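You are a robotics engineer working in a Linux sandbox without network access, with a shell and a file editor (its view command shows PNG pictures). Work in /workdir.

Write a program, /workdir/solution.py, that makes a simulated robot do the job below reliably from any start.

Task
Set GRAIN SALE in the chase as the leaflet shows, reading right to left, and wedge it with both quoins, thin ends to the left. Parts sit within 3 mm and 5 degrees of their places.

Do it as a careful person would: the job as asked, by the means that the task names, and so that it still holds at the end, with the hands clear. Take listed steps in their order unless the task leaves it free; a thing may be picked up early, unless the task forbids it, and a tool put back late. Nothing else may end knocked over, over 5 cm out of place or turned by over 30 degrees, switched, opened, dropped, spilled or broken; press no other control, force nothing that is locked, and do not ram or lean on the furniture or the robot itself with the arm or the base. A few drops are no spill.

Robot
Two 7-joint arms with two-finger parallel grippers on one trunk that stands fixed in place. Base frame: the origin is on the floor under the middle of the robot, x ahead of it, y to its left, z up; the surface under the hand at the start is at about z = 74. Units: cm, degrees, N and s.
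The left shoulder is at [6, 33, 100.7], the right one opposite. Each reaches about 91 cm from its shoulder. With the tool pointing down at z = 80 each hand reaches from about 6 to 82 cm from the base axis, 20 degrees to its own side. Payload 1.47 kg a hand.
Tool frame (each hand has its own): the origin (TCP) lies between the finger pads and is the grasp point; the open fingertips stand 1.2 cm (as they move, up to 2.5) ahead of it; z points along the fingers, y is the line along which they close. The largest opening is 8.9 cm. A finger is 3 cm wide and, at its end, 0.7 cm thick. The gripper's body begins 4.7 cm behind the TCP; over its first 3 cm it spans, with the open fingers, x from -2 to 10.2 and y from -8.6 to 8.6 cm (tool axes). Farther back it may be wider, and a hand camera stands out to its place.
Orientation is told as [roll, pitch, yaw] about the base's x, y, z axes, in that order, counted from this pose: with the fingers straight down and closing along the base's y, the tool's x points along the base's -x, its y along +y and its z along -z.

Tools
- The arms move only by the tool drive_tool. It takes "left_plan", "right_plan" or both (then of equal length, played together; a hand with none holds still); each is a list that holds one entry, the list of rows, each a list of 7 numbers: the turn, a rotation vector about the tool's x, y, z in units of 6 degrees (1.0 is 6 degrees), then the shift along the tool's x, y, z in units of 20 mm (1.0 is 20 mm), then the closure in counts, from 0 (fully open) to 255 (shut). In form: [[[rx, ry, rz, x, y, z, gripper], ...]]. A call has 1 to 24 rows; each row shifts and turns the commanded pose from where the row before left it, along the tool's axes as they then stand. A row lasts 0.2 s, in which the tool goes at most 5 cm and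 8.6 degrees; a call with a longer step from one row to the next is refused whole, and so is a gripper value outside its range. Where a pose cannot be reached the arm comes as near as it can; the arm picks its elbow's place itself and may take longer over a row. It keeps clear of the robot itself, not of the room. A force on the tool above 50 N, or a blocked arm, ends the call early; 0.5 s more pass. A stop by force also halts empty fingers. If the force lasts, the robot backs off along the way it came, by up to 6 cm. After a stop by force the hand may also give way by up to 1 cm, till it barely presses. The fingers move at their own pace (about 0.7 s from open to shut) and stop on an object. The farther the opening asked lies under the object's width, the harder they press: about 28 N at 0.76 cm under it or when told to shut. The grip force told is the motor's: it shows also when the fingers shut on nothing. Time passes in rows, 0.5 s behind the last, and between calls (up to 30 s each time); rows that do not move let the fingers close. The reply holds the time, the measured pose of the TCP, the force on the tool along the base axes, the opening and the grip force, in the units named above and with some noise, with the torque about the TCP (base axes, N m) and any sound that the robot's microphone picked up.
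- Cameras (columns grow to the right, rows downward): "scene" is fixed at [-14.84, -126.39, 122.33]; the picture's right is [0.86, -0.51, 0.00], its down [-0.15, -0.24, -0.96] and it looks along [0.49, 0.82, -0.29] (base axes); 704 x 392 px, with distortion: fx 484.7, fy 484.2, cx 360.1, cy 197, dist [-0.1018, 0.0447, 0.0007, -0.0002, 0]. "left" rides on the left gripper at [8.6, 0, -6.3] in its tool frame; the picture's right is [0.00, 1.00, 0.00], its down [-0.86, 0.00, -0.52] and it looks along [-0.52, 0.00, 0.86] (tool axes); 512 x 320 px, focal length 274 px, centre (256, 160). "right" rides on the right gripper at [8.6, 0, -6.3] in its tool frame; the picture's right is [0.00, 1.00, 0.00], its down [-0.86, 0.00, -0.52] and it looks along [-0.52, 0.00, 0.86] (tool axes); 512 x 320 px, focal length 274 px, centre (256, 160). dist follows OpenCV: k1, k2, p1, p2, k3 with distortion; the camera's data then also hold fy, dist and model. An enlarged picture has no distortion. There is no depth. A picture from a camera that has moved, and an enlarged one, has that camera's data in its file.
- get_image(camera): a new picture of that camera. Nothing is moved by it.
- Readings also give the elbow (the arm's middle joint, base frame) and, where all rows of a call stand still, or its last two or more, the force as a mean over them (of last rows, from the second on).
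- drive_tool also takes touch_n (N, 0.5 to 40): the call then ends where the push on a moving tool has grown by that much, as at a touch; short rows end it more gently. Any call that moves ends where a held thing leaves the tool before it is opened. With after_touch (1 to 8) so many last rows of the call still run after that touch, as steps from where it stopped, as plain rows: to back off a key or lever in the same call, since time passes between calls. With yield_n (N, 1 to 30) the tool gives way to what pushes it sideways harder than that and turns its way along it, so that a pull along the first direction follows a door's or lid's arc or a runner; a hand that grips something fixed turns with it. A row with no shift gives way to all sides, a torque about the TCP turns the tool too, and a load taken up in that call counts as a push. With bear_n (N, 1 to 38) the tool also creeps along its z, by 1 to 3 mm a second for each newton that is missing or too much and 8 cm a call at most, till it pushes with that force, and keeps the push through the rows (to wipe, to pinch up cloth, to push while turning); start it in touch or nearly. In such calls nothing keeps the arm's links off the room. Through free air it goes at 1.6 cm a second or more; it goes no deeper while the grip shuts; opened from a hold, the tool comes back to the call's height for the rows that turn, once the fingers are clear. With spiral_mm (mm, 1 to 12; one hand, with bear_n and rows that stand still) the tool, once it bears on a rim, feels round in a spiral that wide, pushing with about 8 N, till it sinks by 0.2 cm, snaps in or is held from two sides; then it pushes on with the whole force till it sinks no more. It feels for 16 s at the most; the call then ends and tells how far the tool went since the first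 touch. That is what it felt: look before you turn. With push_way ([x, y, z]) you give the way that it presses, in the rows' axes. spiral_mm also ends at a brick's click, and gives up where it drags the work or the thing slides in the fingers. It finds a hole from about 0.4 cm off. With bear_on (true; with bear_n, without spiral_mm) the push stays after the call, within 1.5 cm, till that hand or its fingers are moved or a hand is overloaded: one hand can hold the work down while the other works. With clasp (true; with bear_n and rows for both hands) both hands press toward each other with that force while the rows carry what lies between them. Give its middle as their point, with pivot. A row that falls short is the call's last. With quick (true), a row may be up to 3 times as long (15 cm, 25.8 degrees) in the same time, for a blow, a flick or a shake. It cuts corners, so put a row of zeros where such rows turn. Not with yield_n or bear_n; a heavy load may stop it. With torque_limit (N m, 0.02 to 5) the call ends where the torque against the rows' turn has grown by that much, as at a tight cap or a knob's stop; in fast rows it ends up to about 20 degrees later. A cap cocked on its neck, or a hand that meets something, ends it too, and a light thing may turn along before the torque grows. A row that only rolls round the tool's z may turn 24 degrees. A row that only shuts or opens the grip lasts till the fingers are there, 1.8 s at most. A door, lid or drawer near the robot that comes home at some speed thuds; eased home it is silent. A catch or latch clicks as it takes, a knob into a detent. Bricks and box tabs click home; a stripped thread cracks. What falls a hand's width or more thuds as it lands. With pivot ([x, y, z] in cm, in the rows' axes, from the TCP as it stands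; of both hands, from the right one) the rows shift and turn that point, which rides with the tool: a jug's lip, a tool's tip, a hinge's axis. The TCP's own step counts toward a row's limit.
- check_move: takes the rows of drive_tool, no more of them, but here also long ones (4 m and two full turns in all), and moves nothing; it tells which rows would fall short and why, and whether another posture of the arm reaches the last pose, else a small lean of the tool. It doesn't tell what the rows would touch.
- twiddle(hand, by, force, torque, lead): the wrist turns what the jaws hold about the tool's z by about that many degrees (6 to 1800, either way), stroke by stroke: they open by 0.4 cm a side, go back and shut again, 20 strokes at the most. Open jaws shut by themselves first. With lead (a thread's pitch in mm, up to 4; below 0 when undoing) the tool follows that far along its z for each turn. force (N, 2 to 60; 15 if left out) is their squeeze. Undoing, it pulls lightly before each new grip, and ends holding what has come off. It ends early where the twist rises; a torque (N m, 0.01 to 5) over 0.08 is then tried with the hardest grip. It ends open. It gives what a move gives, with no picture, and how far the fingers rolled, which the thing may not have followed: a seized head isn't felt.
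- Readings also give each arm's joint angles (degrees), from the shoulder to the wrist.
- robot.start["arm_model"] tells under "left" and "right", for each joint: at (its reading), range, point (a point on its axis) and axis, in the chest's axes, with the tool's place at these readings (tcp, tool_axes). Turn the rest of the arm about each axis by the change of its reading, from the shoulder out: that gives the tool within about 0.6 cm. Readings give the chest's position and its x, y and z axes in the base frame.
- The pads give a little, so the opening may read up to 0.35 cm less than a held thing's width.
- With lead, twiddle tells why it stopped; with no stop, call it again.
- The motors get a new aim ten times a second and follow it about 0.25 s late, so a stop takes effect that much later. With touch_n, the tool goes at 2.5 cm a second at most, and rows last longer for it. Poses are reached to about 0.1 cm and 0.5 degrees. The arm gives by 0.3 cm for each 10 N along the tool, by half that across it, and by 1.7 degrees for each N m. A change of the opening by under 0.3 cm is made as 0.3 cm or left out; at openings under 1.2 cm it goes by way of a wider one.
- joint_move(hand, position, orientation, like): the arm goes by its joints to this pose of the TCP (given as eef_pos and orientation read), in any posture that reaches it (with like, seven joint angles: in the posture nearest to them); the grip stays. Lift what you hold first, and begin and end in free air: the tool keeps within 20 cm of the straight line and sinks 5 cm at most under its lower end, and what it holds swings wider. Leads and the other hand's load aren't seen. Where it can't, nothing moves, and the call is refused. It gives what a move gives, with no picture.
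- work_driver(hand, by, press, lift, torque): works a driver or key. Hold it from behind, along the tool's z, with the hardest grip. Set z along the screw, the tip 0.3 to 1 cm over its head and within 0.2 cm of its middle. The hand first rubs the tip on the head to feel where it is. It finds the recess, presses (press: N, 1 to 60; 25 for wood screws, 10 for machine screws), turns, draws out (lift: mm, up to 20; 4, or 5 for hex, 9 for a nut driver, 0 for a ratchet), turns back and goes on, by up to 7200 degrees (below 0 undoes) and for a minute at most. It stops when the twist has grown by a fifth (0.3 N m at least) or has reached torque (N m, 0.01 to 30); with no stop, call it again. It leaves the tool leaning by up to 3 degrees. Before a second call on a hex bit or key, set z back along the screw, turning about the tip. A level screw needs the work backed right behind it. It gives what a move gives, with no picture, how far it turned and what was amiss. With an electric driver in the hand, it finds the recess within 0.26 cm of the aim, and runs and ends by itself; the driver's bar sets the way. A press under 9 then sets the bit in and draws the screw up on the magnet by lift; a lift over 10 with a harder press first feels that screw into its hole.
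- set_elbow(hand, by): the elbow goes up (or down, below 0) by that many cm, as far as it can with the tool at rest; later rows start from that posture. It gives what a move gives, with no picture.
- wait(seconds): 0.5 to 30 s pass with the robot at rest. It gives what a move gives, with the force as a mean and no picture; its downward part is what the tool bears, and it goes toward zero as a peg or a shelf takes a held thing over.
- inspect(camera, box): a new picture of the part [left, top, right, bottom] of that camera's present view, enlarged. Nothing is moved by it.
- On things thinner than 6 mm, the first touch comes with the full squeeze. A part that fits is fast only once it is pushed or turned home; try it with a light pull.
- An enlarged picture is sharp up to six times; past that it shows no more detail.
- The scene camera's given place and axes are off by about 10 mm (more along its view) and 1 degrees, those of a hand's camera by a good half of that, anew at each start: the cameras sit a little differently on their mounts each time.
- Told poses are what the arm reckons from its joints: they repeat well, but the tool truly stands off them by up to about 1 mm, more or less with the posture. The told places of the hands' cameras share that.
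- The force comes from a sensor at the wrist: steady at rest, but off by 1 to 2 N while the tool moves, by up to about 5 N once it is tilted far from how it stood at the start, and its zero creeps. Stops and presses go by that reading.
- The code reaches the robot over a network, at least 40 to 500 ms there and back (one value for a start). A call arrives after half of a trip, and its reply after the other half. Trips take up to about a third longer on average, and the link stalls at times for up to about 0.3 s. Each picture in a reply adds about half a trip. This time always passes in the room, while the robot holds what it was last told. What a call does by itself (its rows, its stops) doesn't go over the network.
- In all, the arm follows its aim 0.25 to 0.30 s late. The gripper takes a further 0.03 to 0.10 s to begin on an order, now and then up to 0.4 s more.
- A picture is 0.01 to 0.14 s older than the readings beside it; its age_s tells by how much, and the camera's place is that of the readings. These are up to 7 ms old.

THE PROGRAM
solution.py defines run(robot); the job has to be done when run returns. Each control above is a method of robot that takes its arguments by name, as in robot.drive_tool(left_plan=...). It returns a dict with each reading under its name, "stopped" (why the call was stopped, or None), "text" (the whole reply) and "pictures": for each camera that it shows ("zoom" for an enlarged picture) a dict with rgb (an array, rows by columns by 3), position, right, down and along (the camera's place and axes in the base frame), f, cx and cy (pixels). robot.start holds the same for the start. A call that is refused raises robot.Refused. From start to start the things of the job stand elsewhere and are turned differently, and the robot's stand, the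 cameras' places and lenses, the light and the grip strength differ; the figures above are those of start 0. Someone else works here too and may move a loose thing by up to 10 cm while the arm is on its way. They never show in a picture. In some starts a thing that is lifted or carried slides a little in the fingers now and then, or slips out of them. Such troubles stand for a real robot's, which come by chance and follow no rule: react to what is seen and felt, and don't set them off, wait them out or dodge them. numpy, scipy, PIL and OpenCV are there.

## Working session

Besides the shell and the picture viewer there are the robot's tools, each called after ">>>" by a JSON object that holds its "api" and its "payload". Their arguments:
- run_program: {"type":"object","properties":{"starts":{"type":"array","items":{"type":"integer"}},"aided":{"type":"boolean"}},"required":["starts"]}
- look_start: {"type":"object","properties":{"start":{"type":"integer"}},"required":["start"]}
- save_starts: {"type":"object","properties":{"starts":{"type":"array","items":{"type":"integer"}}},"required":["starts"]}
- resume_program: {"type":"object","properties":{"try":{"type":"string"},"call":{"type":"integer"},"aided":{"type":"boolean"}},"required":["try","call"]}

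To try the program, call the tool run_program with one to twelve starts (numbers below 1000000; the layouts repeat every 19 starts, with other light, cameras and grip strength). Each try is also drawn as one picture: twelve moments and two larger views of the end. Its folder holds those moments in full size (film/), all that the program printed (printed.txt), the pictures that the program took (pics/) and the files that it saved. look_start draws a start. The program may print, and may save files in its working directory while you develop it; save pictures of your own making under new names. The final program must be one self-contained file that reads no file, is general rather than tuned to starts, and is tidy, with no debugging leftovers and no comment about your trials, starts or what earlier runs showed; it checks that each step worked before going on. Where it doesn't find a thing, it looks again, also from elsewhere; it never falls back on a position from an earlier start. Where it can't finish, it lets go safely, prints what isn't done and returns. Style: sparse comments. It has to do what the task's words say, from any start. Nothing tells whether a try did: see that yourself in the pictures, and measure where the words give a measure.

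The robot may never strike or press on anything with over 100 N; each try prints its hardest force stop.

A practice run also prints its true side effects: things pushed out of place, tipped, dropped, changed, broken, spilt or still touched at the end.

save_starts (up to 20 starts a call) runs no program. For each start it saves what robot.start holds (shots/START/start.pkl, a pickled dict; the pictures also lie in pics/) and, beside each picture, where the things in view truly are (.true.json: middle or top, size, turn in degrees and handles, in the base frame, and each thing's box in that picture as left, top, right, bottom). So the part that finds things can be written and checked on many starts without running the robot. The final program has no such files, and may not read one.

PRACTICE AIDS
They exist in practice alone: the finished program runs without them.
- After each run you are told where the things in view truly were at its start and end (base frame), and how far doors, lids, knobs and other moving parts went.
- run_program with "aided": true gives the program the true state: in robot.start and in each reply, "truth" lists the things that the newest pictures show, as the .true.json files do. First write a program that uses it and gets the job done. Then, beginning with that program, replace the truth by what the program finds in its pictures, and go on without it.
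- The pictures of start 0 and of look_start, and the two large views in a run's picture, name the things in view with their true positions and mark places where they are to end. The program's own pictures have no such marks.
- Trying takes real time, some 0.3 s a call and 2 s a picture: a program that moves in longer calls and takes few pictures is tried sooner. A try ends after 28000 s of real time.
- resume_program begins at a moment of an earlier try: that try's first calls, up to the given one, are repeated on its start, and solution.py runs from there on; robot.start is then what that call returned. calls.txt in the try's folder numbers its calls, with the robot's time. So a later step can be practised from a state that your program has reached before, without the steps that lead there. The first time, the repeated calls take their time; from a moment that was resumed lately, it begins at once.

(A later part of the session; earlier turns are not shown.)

```bash
cd /workdir; ls; ls dev runs; wc -l dev/*.py; cat dev/build.sh; cat dev/s1_model.py dev/s2_view.py
```

```text
dev
lay.py
mont.py
pics
reach.py
rect.py
runs
shots
solution.py
start0
dev:
arm0.py
build.sh
e1.py
e2.py
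e3.py
e4.py
far.py
glyph.py
mounts.pkl
s1_model.py
s2_view.py
s3_find.py
s4_arm.py
s5_drive.py
s6_job.py
sheet.py
t1.py
t2.py
t3.py
t4.py
t5.py
t6.py
t7.py
tv.py
xlib.py
z_dev.py

runs:
002_start1
003_start0
004_start0
005_start0
006_start0
006_start5
007_start0
007_start1
007_start15
007_start17
008_start15
009_start14
009_start17
009_start5
   49 dev/arm0.py
   29 dev/e1.py
   49 dev/e2.py
   35 dev/e3.py
   15 dev/e4.py
   16 dev/far.py
   31 dev/glyph.py
  182 dev/s1_model.py
  184 dev/s2_view.py
  231 dev/s3_find.py
   78 dev/s4_arm.py
  135 dev/s5_drive.py
  491 dev/s6_job.py
    9 dev/sheet.py
   27 dev/t1.py
   25 dev/t2.py
   25 dev/t3.py
   14 dev/t4.py
   22 dev/t5.py
   17 dev/t6.py
   41 dev/t7.py
   25 dev/tv.py
   39 dev/xlib.py
   57 dev/z_dev.py
 1826 total
cd /workdir; cat dev/s1_model.py dev/s2_view.py dev/s3_find.py dev/s4_arm.py dev/s5_drive.py dev/s6_job.py > solution.py
if [ "$1" != final ]; then cat dev/z_dev.py >> solution.py; fi
python3 -c "import ast;ast.parse(open('/workdir/solution.py').read())"; wc -l solution.py
"""Set GRAIN SALE in the chase and wedge it. Lengths in cm, angles in degrees."""
import cv2
import numpy as np
from scipy.spatial.transform import Rotation

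TABLE = 74.0
FLOOR, WALL = 0.7, 2.0
INNER_X, INNER_Y = 8.75, 8.2
TYPE_HIGH, SHOULDER, SPACE_HIGH, QUOIN_HIGH = 2.33, 2.1, 1.6, 2.05
TAPER = 1.4 / 17.4

# Block width and mirrored face outline (x, y pairs in 0.1 mm) of each letter.
FACES = {
    "G": (3.4, ["-71 221 -126 181 -144 133 -149 74 -33 72 -28 132 -5 147 22 138 30 119 29 -116"
                " 8 -146 -21 -143 -32 -124 -33 -43 -2 -41 -3 36 -148 37 -149 -224 -101 -225"
                " -80 -190 -54 -212 -17 -226 22 -230 91 -215 135 -168 148 -102 150 105 134 172"
                " 83 216 5 230"]),
    "R": (3.2, ["138 -229 138 228 -61 228 -100 215 -125 188 -139 133 -139 80 -126 36 -89 11"
                " -118 -8 -130 -38 -131 -228 -20 -229 -19 -41 -9 -25 24 -22 25 -228",
                "22 145 22 60 -14 62 -27 82 -27 125 -14 143"]),
    "A": (3.6, ["159 -229 102 229 -103 229 -159 -229 -47 -229 -37 -156 34 -156 43 -229",
                "-27 -81 0 149 26 -81"]),
    "I": (1.6, ["59 -230 59 230 -59 230 -59 -230"]),
    "N": (3.8, ["-168 229 -168 -228 -34 -228 34 -11 35 -228 168 -228 168 228 27 228 -34 21"
                " -34 229"]),
    "L": (2.6, ["-109 -229 107 -229 107 229 1 229 0 -150 -109 -150"]),
    "E": (2.8, ["117 -229 117 229 -112 229 -112 140 -1 140 -1 54 -107 54 -107 -33 0 -33"
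                " 0 -138 -119 -138 -119 -229"]),
    "S": (3.0, ["44 227 -35 227 -72 215 -98 194 -122 139 -126 95 -21 95 -19 130 -5 144 24 137"
                " 25 113 11 91 -74 19 -100 -8 -127 -63 -127 -136 -102 -194 -46 -226 30 -228"
                " 74 -216 114 -178 127 -138 127 -56 25 -56 23 -126 11 -144 -17 -141 -23 -91"
                " -13 -67 6 -45 70 7 105 41 125 80 127 143 116 177 80 213"]),
}


def wrap(angle):
    return (angle + 180) % 360 - 180


def unit(v):
    return v / np.maximum(np.linalg.norm(v, axis=-1, keepdims=True), 1e-9)


def rigid(shift=(0, 0, 0), turn=(0, 0, 0)):
    pose = np.eye(4)
    pose[:3, :3] = Rotation.from_rotvec(np.radians(turn)).as_matrix()
    pose[:3, 3] = shift
    return pose


def flat(x, y, z, yaw=0.0):
    return rigid((x, y, z), (0, 0, yaw))


def moved(pose, points):
    return np.asarray(points, float) @ pose[:3, :3].T + pose[:3, 3]


def yaw_of(pose):
    return np.degrees(np.arctan2(pose[1, 0], pose[0, 0]))


def turn_of(pose):
    return Rotation.from_matrix(pose[:3, :3]).as_rotvec(degrees=True)


def box(x0, x1, y0, y1):
    return np.array([[x0, y0], [x1, y0], [x1, y1], [x0, y1]], float)


def at_height(outline, z):
    return np.c_[outline, np.full(len(outline), z)]


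def outward(outline):
    along = unit(np.roll(outline, -1, 0) - outline)
    return np.c_[along[:, 1], -along[:, 0], np.zeros(len(along))]


def solid(outline, low, high):
    """Bounding planes of an upright four-sided prism; inside, planes @ (p, 1) < 0."""
    normals = np.vstack([outward(outline), [[0, 0, 1], [0, 0, -1]]])
    return np.c_[normals, np.r_[-(normals[:4, :2] * outline).sum(1), -high, low]]


class Shape:
    """Sample points on a thing's edges, and the solids that hide things behind it."""

    def __init__(self, outline, height, spacing):
        self.outline, self.height, self.spacing = outline, height, spacing
        self.size = np.ptp(outline, axis=0)
        self.corners = np.vstack([at_height(outline, 0), at_height(outline, height)])
        self.samples = np.zeros((0, 14))
        self.solids = []
        self.face = []

    def edge(self, a, b, face1, face2, sign):
        length = np.linalg.norm(b - a)
        count = max(1, round(length / self.spacing))
        points = a + (b - a) * ((np.arange(count) + 0.5) / count)[:, None]
        rest = np.r_[(b - a) / length, face1, face2, sign, len(self.samples)]
        self.samples = np.vstack([self.samples, np.c_[points, np.tile(rest, (count, 1))]])

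    def ring(self, outline, z, up=1, sign=0):
        """sign: 1 where the inside is the brighter side, -1 where it is the darker."""
        points = at_height(outline, z)
        for a, b, normal in zip(points, np.roll(points, -1, 0), outward(outline)):
            self.edge(a, b, normal, (0, 0, up), sign)

    def prism(self, outline, low, high, sign=0):
        self.ring(outline, high, 1, sign)
        self.ring(outline, low, -1, sign)
        normals = outward(outline)
        for i, corner in enumerate(outline):
            self.edge(np.r_[corner, low], np.r_[corner, high], normals[i - 1], normals[i], sign)
        self.solids.append(solid(outline, low, high))


def block(outline, height):
    shape = Shape(np.array(outline, float), height, 0.3 if np.ptp(outline) > 6 else 0.2)
    shape.prism(shape.outline, 0, height)
    return shape


def letter(width, face):
    shape = Shape(box(-width / 2, width / 2, -2.5, 2.5), TYPE_HIGH, 0.2)
    shape.prism(shape.outline, 0, SHOULDER, -1)
    for i, text in enumerate(face):
        outline = np.array(text.split(), float).reshape(-1, 2) / 100
        if (cv2.contourArea(np.float32(outline), True) > 0) != (i == 0):
            outline = outline[::-1]
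        shape.ring(outline, TYPE_HIGH, 1, 1)
        shape.face.append(outline)
    return shape


def quoin(width):
    half = width / 2
    return block([[-2, -half], [2, -half], [2, half], [-2, half - 4 * TAPER]], QUOIN_HIGH)


def rule():
    shape = Shape(box(-7.85, 7.85, -0.4, 0.4), TYPE_HIGH, 0.3)
    shape.prism(shape.outline, 0, 1.83)
    shape.prism(box(-7.85, 7.85, -0.19, 0.19), 1.83, TYPE_HIGH)
    return shape


def chase():
    x, y = INNER_X + 1.5, INNER_Y + 1.5
    shape = Shape(box(-x, x, -y, y), WALL, 0.4)
    shape.prism(shape.outline, 0, WALL)
    inner = box(-INNER_X, INNER_X, -INNER_Y, INNER_Y)[::-1]
    shape.ring(inner, WALL)
    shape.ring(inner, FLOOR)
    shape.ring(box(-4, 4, INNER_Y + 0.3, INNER_Y + 1.2), WALL + 0.02)
    walls = (box(-x, -INNER_X, -y, y), box(INNER_X, x, -y, y),
             box(-x, x, -y, -INNER_Y), box(-x, x, INNER_Y, y))
    shape.solids = [solid(wall, 0, WALL) for wall in walls] + [solid(shape.outline, 0, FLOOR)]
    return shape


# Each shape is given as it lies in the chase: x to the right, y toward the red mark.
SHAPES = {
    "chase": chase(),
    "long stick": block(box(-8.7, 8.7, -0.85, 0.85), SPACE_HIGH),
    "short stick": block(box(-0.85, 0.85, -5.35, 5.35), SPACE_HIGH),
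    "rule": rule(),
    "quad": block(box(-0.9, 0.9, -2.5, 2.5), SPACE_HIGH),
    "foot stick": block([[-8.7, -1.2], [8.7, 0.2], [8.7, 1.2], [-8.7, 1.2]], SPACE_HIGH),
    "red quoin": quoin(1.89),
    "green quoin": quoin(2.51),
    **{name: letter(*face) for name, face in FACES.items()},
}
SYMMETRIC = ("long stick", "short stick", "rule", "quad", "I")


def tip_length(opening):
    """How far the fingertips stand ahead of the TCP."""
    return np.sqrt(5.47 ** 2 - ((opening - 1.8) / 2) ** 2) - 2.93


class View:
    """A hand camera's picture; `mount` is the camera's pose in the tool frame."""

    def __init__(self, picture, mount, tool, opening):
        rgb = np.asarray(picture["rgb"])
        self.f, self.centre = picture["f"], np.array([picture["cx"], picture["cy"]], float)
        self.rgb = cv2.GaussianBlur(rgb.astype(np.float32), (0, 0), 0.7)
        self.slopes = [cv2.Sobel(self.rgb, -1, dx, 1 - dx, scale=1 / 8) for dx in (1, 0)]
        self.tool, self.pose = tool, tool @ mount
        tip, inner = tip_length(opening) + 0.1, opening / 2 - 0.05
        fingers = [solid(box(-1.65, 1.65, *sorted((side * inner, side * (inner + thick)))), -7, end)
                   for side in (1, -1) for thick, end in ((0.9, tip), (1.6, tip - 0.6), (3, -1))]
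        self.fingers = np.array(fingers) @ np.linalg.inv(tool)

    def project(self, points):
        p = (points - self.pose[:3, 3]) @ self.pose[:3, :3]
        return p[:, :2] / np.maximum(p[:, 2:], 1e-3) * self.f + self.centre - 0.5

    def on_plane(self, pixels, z):
        rays = np.c_[(pixels + 0.5 - self.centre) / self.f, np.ones(len(pixels))]
        rays = rays @ self.pose[:3, :3].T
        return self.pose[:3, 3] + rays * (z - self.pose[2, 3]) / np.minimum(rays[:, 2:], -1e-3)

    def sees(self, points, things=()):
        """Which points are in the picture and hidden neither by a finger nor by a thing."""
        solids = np.concatenate([self.fingers] + [np.array(shape.solids) @ np.linalg.inv(pose)
                                                  for shape, pose in things])
        here = solids[..., :3] @ points.T + solids[..., 3:] + 0.02
        there = (solids @ self.pose[:, 3])[..., None] + 0.02
        with np.errstate(divide="ignore", invalid="ignore"):
            cross = here / (here - there)
        enter = np.where(here > 0, np.where(there > 0, 2, cross), 0).max(1)
        leave = np.where(there > 0, np.where(here > 0, -1, cross), 1).min(1)
        pixels = self.project(points)
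        inside = ((pixels > 3) & (pixels < np.array(self.rgb.shape[1::-1]) - 4)).all(1)
        return inside & ~(enter < leave).any(0)


def sample(image, pixels):
    return cv2.remap(image, np.float32(pixels), None, cv2.INTER_CUBIC,
                     borderMode=cv2.BORDER_REPLICATE)


class Edges:
    """The edge points of a shape that a view can show, to be matched with the picture."""

    def __init__(self, view, shape, pose, others=()):
        rows = shape.samples
        ray = moved(np.linalg.inv(pose), view.pose[:3, 3]) - rows[:, :3]
        outline = (ray * rows[:, 6:9]).sum(1) * (ray * rows[:, 9:12]).sum(1) < 0
        rows = rows[outline | (rows[:, 12] >= 0)]
        self.possible = len(rows)
        rows = rows[view.sees(moved(pose, rows[:, :3]), [(shape, pose), *others])]
        self.view, self.points, self.sign = view, rows[:, :3], rows[:, 12]
        here = self.pixels(pose)
        along = unit(view.project(moved(pose, self.points + 0.05 * rows[:, 3:6])) - here)
        out = np.where(self.sign[:, None] > 0, rows[:, 6:9], rows[:, 6:9] + rows[:, 9:12])
        out = view.project(moved(pose, self.points + 0.05 * out)) - here
        self.normal = along[:, ::-1] * (1, -1)
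        self.normal *= np.where((self.normal * out).sum(1, keepdims=True) < 0, -1, 1)
        near = np.abs(np.subtract.outer(*[np.arange(len(rows))] * 2)) <= 1
        self.blend = np.float32(near & np.equal.outer(rows[:, 13], rows[:, 13]))
        self.blend /= np.maximum(self.blend.sum(1, keepdims=True), 1)

    def pixels(self, pose):
        return self.view.project(moved(pose, self.points))

    def profile(self, pose, steps):
        """Edge strength along each point's normal."""
        if not len(self.points):
            return np.zeros((0, len(steps)))
        line = self.pixels(pose)[:, None] + steps[:, None] * self.normal[:, None]
        slope = sum(sample(image, line) * self.normal[:, None, i:i + 1]
                    for i, image in enumerate(self.view.slopes))
        slope = np.tensordot(self.blend, slope, 1)
        signed = self.sign[:, None] * (slope @ (-1.0, -0.55, -0.15))
        return np.where(self.sign[:, None] == 0, np.linalg.norm(slope, axis=2), signed.clip(0))

    def match(self, pose, reach):
        """Finds the picture's edge near each point, within about `reach` pixels."""
        steps = np.arange(-1.5 * reach - 1, 1.5 * reach + 1.1, 0.5)
        power = self.profile(pose, steps)
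        left, mid, right = power[:, :-2], power[:, 1:-1], power[:, 2:]
        merit = np.sqrt(mid) * np.exp(-0.5 * (steps[1:-1] / reach) ** 2)
        merit *= (mid > left) & (mid >= right)
        best = np.arange(len(power)), merit.argmax(1)
        bend = np.minimum(left[best] - 2 * mid[best] + right[best], -1e-6)
        offset = steps[1:-1][best[1]] + np.clip(0.25 * (left[best] - right[best]) / bend, -0.5, 0.5)
        self.target = self.pixels(pose) + offset[:, None] * self.normal
        self.weight = np.clip((mid[best] - 2) / 6, 0, 1) * (merit[best] > 0)

    def misses(self, pose):
        return ((self.pixels(pose) - self.target) * self.normal).sum(1)


def refine(groups, place, count, reaches):
    """Robust fit of `count` numbers; place(numbers) gives the pose for each group of edges."""
    numbers = np.zeros(count)

    def misses(values):
        return np.concatenate([g.misses(pose) for g, pose in zip(groups, place(values))])

    for reach, rematch in reaches:
        for group, pose in zip(groups, place(numbers) if rematch else ()):
            group.match(pose, reach)
        strength = np.concatenate([group.weight for group in groups])
        miss = misses(numbers)
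        slopes = np.array([misses(numbers + step) - miss for step in np.eye(count) * 0.01]).T * 100
        change = np.zeros(count)
        for scale in (reach, reach / 2, reach / 3):
            weight = strength / (1 + ((miss + slopes @ change) / scale) ** 2) ** 2
            change = -np.linalg.solve(slopes.T * weight @ slopes + np.eye(count),
                                      slopes.T * weight @ miss + numbers)
        numbers = numbers + change
    return numbers, strength * np.exp(-0.5 * (misses(numbers) / 0.9) ** 2)


def ways(x=0, y=0, z=0, about_x=0, about_y=0, about_z=0):
    """The ways that a thing may be off, along its own axes, each as far as it may be."""
    rows = np.diag([x, y, z, about_x, about_y, about_z]).astype(float)
    return rows[rows.any(1)]


def nudged(pose, change):
    return pose @ rigid(change[:3], change[3:])


def search(view, shape, pose, spans, others=()):
    """The pose on a grid around `pose` whose edges lie best on the picture's."""
    edges = Edges(view, shape, pose, others)
    if len(edges.points) < 10:
        return pose
    here = edges.pixels(pose)
    slopes = np.array([((edges.pixels(nudged(pose, span / 50)) - here) * edges.normal).sum(1) * 50
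                       for span in spans])
    counts = np.clip(np.ceil(np.abs(slopes).max(1) / 3), 1, 10).astype(int)
    grid = np.meshgrid(*[np.linspace(-1, 1, 2 * count + 1) for count in counts])
    grid = np.reshape(grid, (len(spans), -1)).T
    far = int(np.abs(slopes).sum(0).max()) + 2
    power = edges.profile(pose, np.arange(-far, far + 1.0))
    power = cv2.dilate(power / (power + 8), np.ones((1, 3)))
    some = np.arange(0, len(power), 1 + len(power) // 200)
    score = power[some, np.rint(grid @ slopes[:, some] + far).astype(int)].mean(1)
    return nudged(pose, grid[np.argmax(score - 0.01 * (grid ** 2).sum(1))] @ spans)


def fit(views, shape, pose, spans, others=()):
    """Moves a shape onto the pictures' edges.

    Returns its pose, the share of the edge points in view that were found, and their number.
    """
    pose = search(views[0], shape, pose, spans, others)
    for reaches in ((3.5, 3, 2.5), (2, 1.5, 1.5)):
        groups = [Edges(view, shape, pose, others) for view in views]
        start = pose

        def place(numbers):
            return [nudged(start, numbers @ spans)] * len(groups)

        numbers, found = refine(groups, place, len(spans), [(r, True) for r in reaches])
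        pose = place(numbers)[0]
    return pose, found.sum() / max(len(found), 1), len(found)


def calibrate(views, pose):
    """Fits the camera's mount and the chase's pose to views of the chase from all round."""
    shape, groups = SHAPES["chase"], []
    mount = np.linalg.inv(views[0].tool) @ views[0].pose
    for view in views:
        seeming = fit([view], shape, pose, ways(2.2, 2.2, 1.2, about_z=3))[0]
        seeming = fit([view], shape, seeming, ways(0.2, 0.2, 0.2, 1, 1, 0.5))[0]
        groups.append(Edges(view, shape, seeming))
        groups[-1].match(seeming, 1.5)

    def place(numbers):
        for view in views:
            view.pose = view.tool @ nudged(mount, numbers[:6])
        return [pose @ flat(numbers[6], numbers[7], 0, numbers[8])] * len(views)

    stages = [(r, False) for r in (200, 30, 10, 5)] + [(r, True) for r in (2.5, 2, 1.5, 1.5)]
    numbers, found = refine(groups, place, 9, stages)
    return nudged(mount, numbers[:6]), place(numbers)[0], found.mean()
```

```bash
cd /workdir; cat dev/s3_find.py dev/s4_arm.py
```

```text
class Colours:
    """A view's colours, counted from the green of the table so that a colour cast drops out."""

    def __init__(self, view):
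        log = np.log(view.rgb + 4)
        red, blue = log[..., 0] - log[..., 1], log[..., 2] - log[..., 1]
        lit = view.rgb.max(2) > 45
        table = lit & (red + blue < -0.15) & (red < 0.02)
        if table.sum() > 500:
            counts, reds, blues = np.histogram2d(red[table], blue[table], 40, [[-0.6, 0.2]] * 2)
            i, j = np.unravel_index(cv2.blur(counts, (3, 3)).argmax(), counts.shape)
            table &= np.hypot(red - reds[i], blue - blues[j]) < 0.07
        if table.sum() > 500:
            red, blue = red - np.median(red[table]), blue - np.median(blue[table])
            light = log[..., 1] - np.median(log[..., 1][table])
        else:
            red, blue, light = red + 0.15, blue + 0.19, log[..., 1] - np.log(150)
        self.table = lit & (np.hypot(red, blue) < 0.09)
        self.grey = (np.hypot(red - 0.17, blue - 0.15) < 0.09) & (light > -1.0)
        self.white = (np.hypot(red - 0.2, blue - 0.11) < 0.11) & (light > 0.0)
        self.red = lit & (red > 0.75)
        self.green = (red < -0.11) & (light > -1.6)
        self.warm = lit & (red - blue > 0.22) & (red > 0.14) & ~self.red
        self.face = self.warm & (light > -0.55)


def blobs(view, mask):
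    """Outlines of the patches in a mask that neither the picture's edge nor a finger cuts."""
    mask = cv2.morphologyEx(np.uint8(mask), cv2.MORPH_OPEN, np.ones((2, 2)), anchor=(1, 1))
    contours = cv2.findContours(mask, cv2.RETR_EXTERNAL, cv2.CHAIN_APPROX_NONE)[0]
    outlines = [contour[:, 0] - 0.5 for contour in contours if len(contour) > 12]
    return [outline for outline in outlines if view.sees(view.on_plane(outline, TABLE)).all()]


def extent(view, blob, z):
    """Middle and direction (as a pose), length and width of a blob that lies at height z."""
    points = view.on_plane(blob, z)[:, :2]
    middle, (length, width), yaw = cv2.minAreaRect(np.float32(points))
    if width > length:
        length, width, yaw = width, length, yaw + 90
    return flat(*middle, z, yaw), length, width


def cover(view, points):
    """The mask of the convex hull of some points."""
    mask = np.zeros(view.rgb.shape[:2], np.uint8)
    pixels = np.int32(np.rint(view.project(points)).clip(-20000, 20000))
    return cv2.fillConvexPoly(mask, cv2.convexHull(pixels), 1) > 0


def share(view, mask, points):
    """The share of the visible points that lie in a mask."""
    columns, rows = np.int32(np.rint(view.project(points[view.sees(points)]))).T
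    return mask[rows, columns].mean() if len(rows) else 0.0


def grid(xs, ys, z):
    return at_height(np.reshape(np.meshgrid(xs, ys), (2, -1)).T, z)


def face_match(view, name, pose):
    """Correlation between a letter's face and the picture, at the best small shift."""
    half = np.array([round(FACES[name][0] * 5), 25])
    model = np.zeros(2 * half[::-1] * 4 + 4, np.uint8)
    cv2.fillPoly(model, [np.int32(np.rint((part * 10 + half) * 4 + 1.5))
                         for part in SHAPES[name].face], 255)
    model = cv2.resize(np.float32(model), None, fx=0.25, fy=0.25, interpolation=cv2.INTER_AREA)
    xs, ys = [np.arange(-n - 3, n + 4) / 10 for n in half]
    pixels = view.project(moved(pose, grid(xs, ys, TYPE_HIGH))).reshape(len(ys), len(xs), 2)
    seen = sample(view.rgb, pixels) @ np.float32((2, 0, -1))
    model = cv2.GaussianBlur(model, (0, 0), 0.8)
    return float(cv2.matchTemplate(seen, model, cv2.TM_CCOEFF_NORMED).max())


def colour_match(view, colours, name, pose):
    """How well a part's top has its colour, and a margin round the part has not."""
    shape = SHAPES[name]
    mask = {"red quoin": colours.red, "green quoin": colours.green}.get(name, colours.warm)
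    inside = cover(view, moved(pose, shape.corners))
    top = cover(view, moved(pose, shape.corners[4:]))
    margin = cover(view, moved(pose, shape.corners + 0.6 * np.sign(shape.corners) * (1, 1, 0)))
    margin &= cv2.dilate(np.uint8(inside), np.ones((5, 5))) == 0
    rows, columns = np.nonzero(top)
    seen = view.sees(view.on_plane(np.c_[columns, rows], pose[2, 3] + shape.height))
    return mask[top][seen].mean() - mask[margin].sum() / max(margin.sum(), 1) if seen.any() else 0.0


def judge(view, colours, name, pose, others=()):
    """Fits a part near a pose; its score is near 1 where it is there."""
    shape = SHAPES[name]
    spans = ways(0.7, 0.7, about_z=4 if shape.size.max() > 6 else 10)
    pose, found, count = fit([view], shape, pose, spans, others)
    looks = face_match(view, name, pose) if name in FACES else colour_match(view, colours, name, pose)
    return Part(name, pose, (found + looks) / 2 * min(1.0, count / 30))


class Part:
    def __init__(self, name, pose, score=1.0):
        self.name, self.pose, self.score, self.shape = name, pose, score, SHAPES[name]

    def footprint(self, margin=0.0):
        outline = self.shape.outline + margin * np.sign(self.shape.outline - self.shape.outline.mean(0))
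        return moved(self.pose, at_height(outline, 0))


def overlap(a, b):
    """The area that two convex sets of points share, seen from above."""
    hulls = [cv2.convexHull(np.float32(points[:, :2] - a[0, :2])) for points in (a, b)]
    return cv2.intersectConvexConvex(*hulls)[0]


def distinct(parts):
    """Of findings that take the same room keeps the best, letters first."""
    kept = []
    for part in sorted(parts, key=lambda part: -part.score - 0.15 * (part.name in FACES)):
        if all(overlap(part.footprint(), other.footprint()) < 1.5 for other in kept):
            kept.append(part)
    return kept


def find_parts(view, level, skip, others=()):
    """The parts that stand upright on a level, leaving out the pixels in `skip`."""
    colours = Colours(view)
    seeds = []
    for blob in blobs(view, colours.face & ~skip):
        middle, length, width = extent(view, blob, level + TYPE_HIGH)
        if 3.8 < length < 6.2 and 0.6 < width < 4.8:
            poses = [middle @ flat(0, 0, -TYPE_HIGH, yaw + more)
                     for yaw in (90, -90) for more in (-7, 0, 7)]
            tries = [(face_match(view, name, pose), name, pose) for name in FACES for pose in poses
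                     if abs(FACES[name][0] - 0.3 - width) < 1.1]
            tries = sorted(tries, key=lambda entry: -entry[0])[:3]
            seeds.append([entry[1:] for entry in tries if entry[0] > max(0.55, tries[0][0] - 0.08)])
    kinds = ((colours.red, ["red quoin"]), (colours.green, ["green quoin"]),
             (colours.warm, ["long stick", "short stick", "foot stick", "rule", "quad"]))
    for mask, names in kinds:
        for blob in blobs(view, mask & ~skip):
            middle, length, width = extent(view, blob, level + 1.2)
            seeds.append([])
            for name in names:
                x, y = SHAPES[name].size
                if -0.9 < length - max(x, y) < 2.6 and -1.0 < width - min(x, y) < 2.6:
                    yaws = [0] if name in SYMMETRIC else [0, 180]
                    yaws += [90 + yaw for yaw in yaws] if length - width < 1 else []
                    seeds[-1] += [(name, middle @ flat(0, 0, -1.2, yaw + 90 * (y > x))) for yaw in yaws]
    parts = [judge(view, colours, name, pose, others) for tries in seeds for name, pose in tries]
    return distinct([part for part in parts if part.score > 0.72])


def find_chase(views):
    """The chase, by its red mark, or None."""
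    best = (0.45, None)
    for view in views:
        colours = Colours(view)
        for blob in blobs(view, colours.red):
            middle, length, width = extent(view, blob, TABLE + WALL)
            for yaw in (0, 180) if 7 < length < 9.2 and width < 1.8 else ():
                pose = middle @ flat(0, 0, -WALL, yaw) @ flat(0, -INNER_Y - 0.75, 0)
                floor = moved(pose, grid(range(-6, 7, 2), range(-6, 7, 2), FLOOR))
                if share(view, colours.table, floor) < 0.15:
                    pose, found, count = fit([view], SHAPES["chase"], pose, ways(1, 1, 1.2, about_z=4))
                    pose[2, 3] = TABLE
                    best = max(best, (found * min(1, count / 450), pose), key=lambda e: e[0])
    return best[1]


class Bench:
    """A map of the table top, and the leaflet that leans back on it."""

    XS, YS = np.arange(15, 110, 0.5), np.arange(-85, 85, 0.5)
    LEAN, HEIGHT = np.tan(np.radians(28)), 28

    def __init__(self, views):
        points = grid(self.XS, self.YS, TABLE)
        table, white = np.zeros((2, len(points)), bool)
        for view in views:
            colours, seen = Colours(view), view.sees(points)
            columns, rows = np.int32(np.rint(view.project(points[seen]))).T
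            table[seen] |= colours.table[rows, columns]
            white[seen] |= colours.white[rows, columns]
        table = self.largest(table)
        self.outline = cv2.convexHull(np.float32(points[table, :2]))
        on_table = np.array([self.inset(p) > 1 for p in points[white]], bool)
        white[white] = on_table
        sheet = points[self.largest(white & ~table), :2]
        self.leaflet = None
        if len(sheet) > 100:
            ys = np.unique(sheet[:, 1])
            xs = np.array([sheet[sheet[:, 1] == y, 0].min() for y in ys])
            lines = [(xs - slope * ys, slope) for slope in np.linspace(-0.6, 0.6, 121)]
            offsets, slope = max(lines, key=lambda e: (e[0] < np.percentile(e[0], 5) + 0.6).sum())
            foot = ys[offsets < np.percentile(offsets, 5) + 1.5]
            y = (foot.min() + foot.max()) / 2
            x = np.percentile(offsets, 20) - 0.25 + slope * y
            self.leaflet = flat(x, y, TABLE, -np.degrees(np.arctan(slope)))
            self.half = np.ptp(foot) / 2 * np.hypot(1, slope) + 0.5

    def largest(self, cells):
        image = np.uint8(cells).reshape(len(self.YS), -1)
        image = cv2.morphologyEx(image, cv2.MORPH_OPEN, np.ones((3, 3)))
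        labels = cv2.connectedComponents(cv2.dilate(image, np.ones((3, 3))))[1] * image
        return (labels.ravel() == np.bincount(labels.ravel(), minlength=2)[1:].argmax() + 1)

    def inset(self, point):
        """How far a point lies inside the table's edge."""
        return cv2.pointPolygonTest(self.outline, (float(point[0]), float(point[1])), True)

    def clearance(self, points):
        """The least distance, roughly, from some points to the leaflet."""
        if self.leaflet is None:
            return 50.0
        x, y, z = moved(np.linalg.inv(self.leaflet), points).T
        ahead = (z * self.LEAN - x) / np.hypot(1, self.LEAN)
        return float(np.max([ahead, np.abs(y) - self.half, z - self.HEIGHT], axis=0).min())

    def off_table(self, view):
        """The pixels that show the leaflet or the room."""
        rows, columns = np.indices(view.rgb.shape[:2])[:, ::4, ::4]
        pixels = np.c_[columns.ravel(), rows.ravel()] + 1.5
        points = view.on_plane(pixels, TABLE + 1)
        mask = np.array([self.inset(point) < -0.5 for point in points])
        if self.leaflet is not None:
            eye, ends = (moved(np.linalg.inv(self.leaflet), p)
                         for p in (view.pose[:3, 3], view.on_plane(pixels, TABLE)))
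            near, far = eye[2] * self.LEAN - eye[0], -ends[:, 0]
            hits = eye + (ends - eye) * (near / np.maximum(near - far, 1e-6))[:, None]
            mask |= (near > 0) & (far < 0) & (np.abs(hits[:, 1]) < self.half) & (hits[:, 2] < self.HEIGHT)
        mask = np.uint8(mask.reshape(rows.shape))
        return cv2.resize(mask, view.rgb.shape[1::-1], interpolation=cv2.INTER_NEAREST) > 0


DOWN = np.diag([-1.0, 1, -1, 1])
OPEN = 8.9
# Outer points of the fingers, the knuckles and the camera, in the tool frame.
HAND = np.array([(x, side * y, z) for side in (1, -1) for x, y, z in (
    (1.5, 5.2, 2.4), (-1.5, 5.2, 2.4), (2, 8.6, -4.7), (-2, 8.6, -4.7),
    (10.4, 2.5, -4.7), (11.5, 2.5, -8), (-5, 4, -12))])


def tool_pose(position, yaw, tilt=0.0, roll=0.0):
    """Fingers down; a tilt raises the camera's side of the hand."""
    return flat(*position, yaw) @ rigid(turn=(roll, tilt, 0)) @ DOWN


def attitude(tool):
    """The yaw, tilt and roll that tool_pose takes."""
    turn = Rotation.from_matrix((tool @ DOWN)[:3, :3])
    yaw = 2 * np.degrees(np.arctan2(*turn.as_quat()[2:]))
    roll, tilt, _ = turn_of(flat(0, 0, 0, -yaw) @ tool @ DOWN)
    return np.array([yaw, tilt, roll])


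def shifted(pose, shift):
    return rigid(shift) @ pose


class Links:
    """An arm's kinematics, for postures with the elbow straight up."""

    def __init__(self, start, name):
        model = start["arm_model"][name]
        chest = np.eye(4)
        chest[:3] = np.c_[np.transpose(start["chest axes"]), start["chest position"]]
        self.side = 1 if name == "left" else -1
        self.at, self.limits = np.array(model["at"]), np.array(model["range"])
        self.points, self.axes = moved(chest, model["point"]), unit(model["axis"] @ chest[:3, :3].T)
        self.tool = np.eye(4)
        self.tool[:3] = np.c_[np.transpose(model["tool_axes"]), model["tcp"]]
        self.tool = chest @ self.tool
        self.shoulder = self.points[0]

    def forward(self, joints):
        """The tool's pose, and its shift and turn for a radian of each joint."""
        turns = Rotation.from_rotvec(self.axes * np.radians(joints - self.at)[:, None]).as_matrix()
        turn, shift, points, axes = np.eye(3), np.zeros(3), [], []
        for point, axis, step in zip(self.points, self.axes, turns):
            points.append(turn @ point + shift)
            axes.append(turn @ axis)
            turn = turn @ step
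            shift = points[-1] - turn @ point
        tool = np.eye(4)
        tool[:3] = turn @ self.tool[:3]
        tool[:3, 3] += shift
        return tool, np.c_[np.cross(axes, tool[:3, 3] - points), axes].T

    def bearing(self, position):
        return np.degrees(np.arctan2(*(position - self.shoulder)[1::-1]))

    def twist(self, tool):
        """The tool's yaw from the arm's bearing, as the last joint counts it."""
        return wrap(self.side * (attitude(tool)[0] - self.bearing(tool[:3, 3])) - 180)

    def posture(self, tool):
        """Joint angles for a pose, or None where it is out of reach."""
        joints = np.array([-self.side * self.bearing(tool[:3, 3]), 20, 0, 100, 0, 60, self.twist(tool)])
        free = np.arange(7) != 2
        for _ in range(25):
            now, slopes = self.forward(joints)
            turn = np.radians(turn_of(tool @ np.linalg.inv(now)))
            miss = np.r_[tool[:3, 3] - now[:3, 3], turn * 20]
            if np.abs(miss).max() < 0.02:
                inside = (joints > self.limits[:, 0] + 2) & (joints < self.limits[:, 1] - 2)
                return joints if inside.all() else None
            slopes = slopes[:, free] * np.array([[1, 1, 1, 20, 20, 20]]).T
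            step = np.degrees(np.linalg.solve(slopes.T @ slopes + 0.05 * np.eye(6), slopes.T @ miss))
            joints[free] += step * min(1, 30 / np.abs(step).max())
        return None
```

```bash
cd /workdir; cat dev/s5_drive.py dev/z_dev.py
```

```text
class Failed(Exception):
    """A step did not go as it should."""


class Arm(Links):
    """Moves one hand and keeps track of the pose that it was last told."""

    def __init__(self, robot, name):
        super().__init__(robot.start, name)
        self.robot, self.name, self.reading = robot, name, robot.start
        self.height_error, self.grip, self.held_width = 0.0, OPEN, None
        self.aim = self.measured()
        picture = robot.start["pictures"][name]
        camera = np.eye(4)
        camera[:3] = np.transpose([picture[k] for k in ("right", "down", "along", "position")])
        camera[:3, :3] = Rotation.from_matrix(camera[:3, :3]).as_matrix()
        self.mount = np.linalg.inv(self.aim) @ camera

    def read(self, key):
        return self.reading[f"{self.name}_{key}"]

    def measured(self):
        pose = rigid(np.array(self.read("eef_pos")) - (0, 0, self.height_error))
        pose[:3, :3] = Rotation.from_euler("xyz", self.read("orientation"), degrees=True).as_matrix()
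        return pose @ DOWN

    def look(self, part=None):
        reply = (self.robot.get_image(camera=self.name) if part is None
                 else self.robot.inspect(camera=self.name, box=part))
        picture = reply["pictures"][self.name if part is None else "zoom"]
        return View(picture, self.mount, self.measured(), self.read("gripper_width"))

    def settle(self, stop_allowed=False):
        """Checks the last move: that it arrived, and that what was held still is."""
        error = np.linalg.inv(self.aim) @ self.measured()
        short = np.linalg.norm(error[:3, 3]) > 0.4 or np.linalg.norm(turn_of(error)) > 2
        stopped = self.reading["stopped"]
        if short or (stopped and not stop_allowed):
            self.aim = self.measured()
        if self.held_width and self.read("gripper_width") < self.held_width - 0.4:
            self.held_width = None
            raise Failed("it slipped out of the fingers")
        if short or (stopped and not stop_allowed):
            raise Failed(stopped or "the arm fell short")

    def drive(self, goal, shares, **options):
        """Goes the straight way to `goal`, a row for each share of it; true at a touch."""
        start, closure = self.aim, float(np.clip(255 * (1 - self.grip / OPEN), 0, 255))
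        change = np.linalg.inv(start) @ goal
        shift, turn = change[:3, 3], turn_of(change)
        for first in range(0, len(shares), 24):
            rows = []
            for part in shares[first:first + 24]:
                pose = start @ rigid(shift * part, turn * part)
                step = np.linalg.inv(self.aim) @ pose
                rows.append([*(turn_of(step) / 6).tolist(), *(step[:3, 3] / 2).tolist(), closure])
                self.aim = pose
            self.reading = self.robot.drive_tool(**{f"{self.name}_plan": [rows]}, **options)
            touched = bool(self.reading["stopped"]) and "touch_n" in options
            if touched:
                part = (np.linalg.inv(start) @ self.measured())[:3, 3] @ shift / (shift @ shift)
                self.aim = start @ rigid(shift * part, turn * part)
            self.settle(touched)
            if touched:
                return True
        return False

    def move(self, goal, grip=None, step=3.0):
        if grip is not None:
            self.grip, self.held_width = grip, None
        change = np.linalg.inv(self.aim) @ goal
        count = max(np.linalg.norm(change[:3, 3]) / step, np.linalg.norm(turn_of(change)) / 8, 1)
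        self.drive(goal, np.linspace(0, 1, int(np.ceil(count)) + 1)[1:])

    def feel(self, goal, force=3.0, slow=0.8):
        """Moves until something is touched, the last `slow` cm at a crawl; true at a touch."""
        length = max(np.linalg.norm(goal[:3, 3] - self.aim[:3, 3]), 1e-3)
        left = np.r_[np.arange(0, slow, 0.08), np.arange(slow, 30, 0.3)]
        return self.drive(goal, 1 - left[left < length][::-1] / length, touch_n=force)

    def lower(self, goal, force=5.0):
        if self.feel(goal, force, 0.16):
            raise Failed("something was in the way")

    def close_on(self, width):
        self.move(self.aim, max(width - 0.9, 0))
        if not -0.45 < self.read("gripper_width") - width < 0.25:
            raise Failed("the fingers did not get hold of it")
        self.held_width = self.read("gripper_width")

    def jump(self, goal, joints):
        angles = Rotation.from_matrix((goal @ DOWN)[:3, :3]).as_euler("xyz", degrees=True)
        position = goal[:3, 3] + (0, 0, self.height_error)
        try:
            self.reading = self.robot.joint_move(hand=self.name, position=position.tolist(),
                                                 orientation=angles.tolist(), like=joints.tolist())
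        except self.robot.Refused as refusal:
            raise Failed(str(refusal)) from None
        self.aim = goal
        self.settle()

    def legs(self, start, goal, length):
        """Poses from `start` on to `goal`, turning the way that the wrist allows."""
        ends = [np.r_[pose[:3, 3], self.twist(pose), attitude(pose)[1:]] for pose in (start, goal)]
        count = int(np.linalg.norm((ends[1] - ends[0])[:3]) // length) + 1
        return [tool_pose(v[:3], self.bearing(v[:3]) + self.side * (v[3] + 180), *v[4:])
                for v in np.linspace(*ends, count + 1)[1:]]

    def travel(self, goal, bench, load=np.zeros((0, 3))):
        """Goes through free air, round the leaflet and with no dip on the way."""
        body = np.vstack([HAND, load])
        ends = [moved(pose, body) for pose in (self.aim, goal)]
        lowest = min(points[:, 2].min() for points in ends) - 0.4
        room = min([1.5] + [bench.clearance(points) - 0.3 for points in ends if bench])
        for length, back, up in ((200, 0, 0), (25, 0, 0), (25, 6, 0), (25, 14, 0), (10, 0, 0),
                                 (10, 10, 0), (25, 10, 10), (25, 8, 28)):
            stops = [self.aim, goal]
            if back:
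                stops[1:1] = [shifted(pose, (-min(back, max(pose[0, 3] - 40, 0)), 0, up))
                              for pose in stops]
            poses = [pose for pair in zip(stops, stops[1:]) for pose in self.legs(*pair, length)]
            postures = [np.array(self.read("joint angles"))] + [self.posture(p) for p in poses]
            if any(joints is None for joints in postures):
                continue
            swept = np.vstack([moved(self.forward(joints)[0], body)
                               for pair in zip(postures, postures[1:])
                               for joints in np.linspace(*pair, 20)[1:]])
            swept[:, 2] -= self.height_error
            if swept[:, 2].min() > lowest and (not bench or bench.clearance(swept) > room):
                for pose, joints in zip(poses, postures[1:]):
                    self.jump(pose, joints)
                return
        raise Failed("there is no free way")




# ---- development hooks ----
import pickle, traceback
np.set_printoptions(precision=2, suppress=True, linewidth=170)
LOG, NOTES = [], []
def _fmt(v):
    if isinstance(v, np.ndarray) and v.shape == (4, 4): return f"{v[:3, 3]}{np.round(turn_of(v), 1)}"
    if isinstance(v, (float, np.floating)): return f"{v:.2f}"
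    return str(v)
def _note(self, *what):
    t = max(a.reading["time"] for a in self.arms)
    NOTES.append(f"{t:6.1f} p{len(LOG)} " + " ".join(map(_fmt, what)))
Job.note = _note
_look = Arm.look
def _look2(self, part=None):
    class R:
        def __getattr__(s, k):
            def f(**kw):
                r = getattr(robot0, k)(**kw); s.pic = dict(list(r["pictures"].values())[0]); return r
            return f
    robot0, self.robot = self.robot, R()
    try: v = _look(self, part); p = self.robot.pic
    finally: self.robot = robot0
    m = self.measured()
    p.update(tag=traceback.extract_stack(limit=2)[0].name, hand=self.name, tcp=m[:3, 3], R=m[:3, :3], w=self.read("gripper_width"), mount=self.mount, chase=JOB.chase, t=self.reading["time"],
             loose=[(q.name, q.pose) for q in JOB.loose], placed=[(q.name, q.pose) for q in JOB.placed])
    LOG.append(p); return v
Arm.look = _look2
_init = Job.__init__
def _init2(self, robot):
    global JOB; JOB = self; _init(self, robot)
Job.__init__ = _init2
def _wrap(cls, name, show):
    f = getattr(cls, name)
    def g(self, *a, **k):
        try: r = f(self, *a, **k)
        except Failed as e:
            JOB.note("FAILED in", name, e); raise
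        s = show(self, a, r)
        if s: JOB.note(name, *s)
        return r
    setattr(cls, name, g)
_wrap(Job, "take_stock", lambda s, a, r: [f"{p.name}:{p.score:.2f}@{p.pose[0,3]:.0f},{p.pose[1,3]:.0f}" for p in s.loose])
_wrap(Job, "tune", lambda s, a, r: [a[0].name, s.chase, a[0].height_error])
_wrap(Job, "plan", lambda s, a, r: [a[0].name, a[1].pose[:2, 3], r[0].name, attitude(r[1]).round(), None if r[3] is None else r[3][:2, 3]])
_wrap(Job, "spot", lambda s, a, r: [] if r else ["missing"])
_wrap(Arm, "close_on", lambda s, a, r: [a[0], s.held_width])
_wrap(Arm, "settle", lambda s, a, r: [])
_run = run
def run(robot):
    try: _run(robot)
    except Exception:
        NOTES.append(traceback.format_exc()[-700:]); NOTES.append(max((a.reading for a in JOB.arms), key=lambda r: r["time"])["text"][:900])
    open("notes.txt", "w").write("\n".join(NOTES) + "\n")
    pickle.dump((LOG, None), open("log.pkl", "wb"))
    print(len(JOB.placed), "placed", sum("FAILED" in n for n in NOTES), "failures")
```

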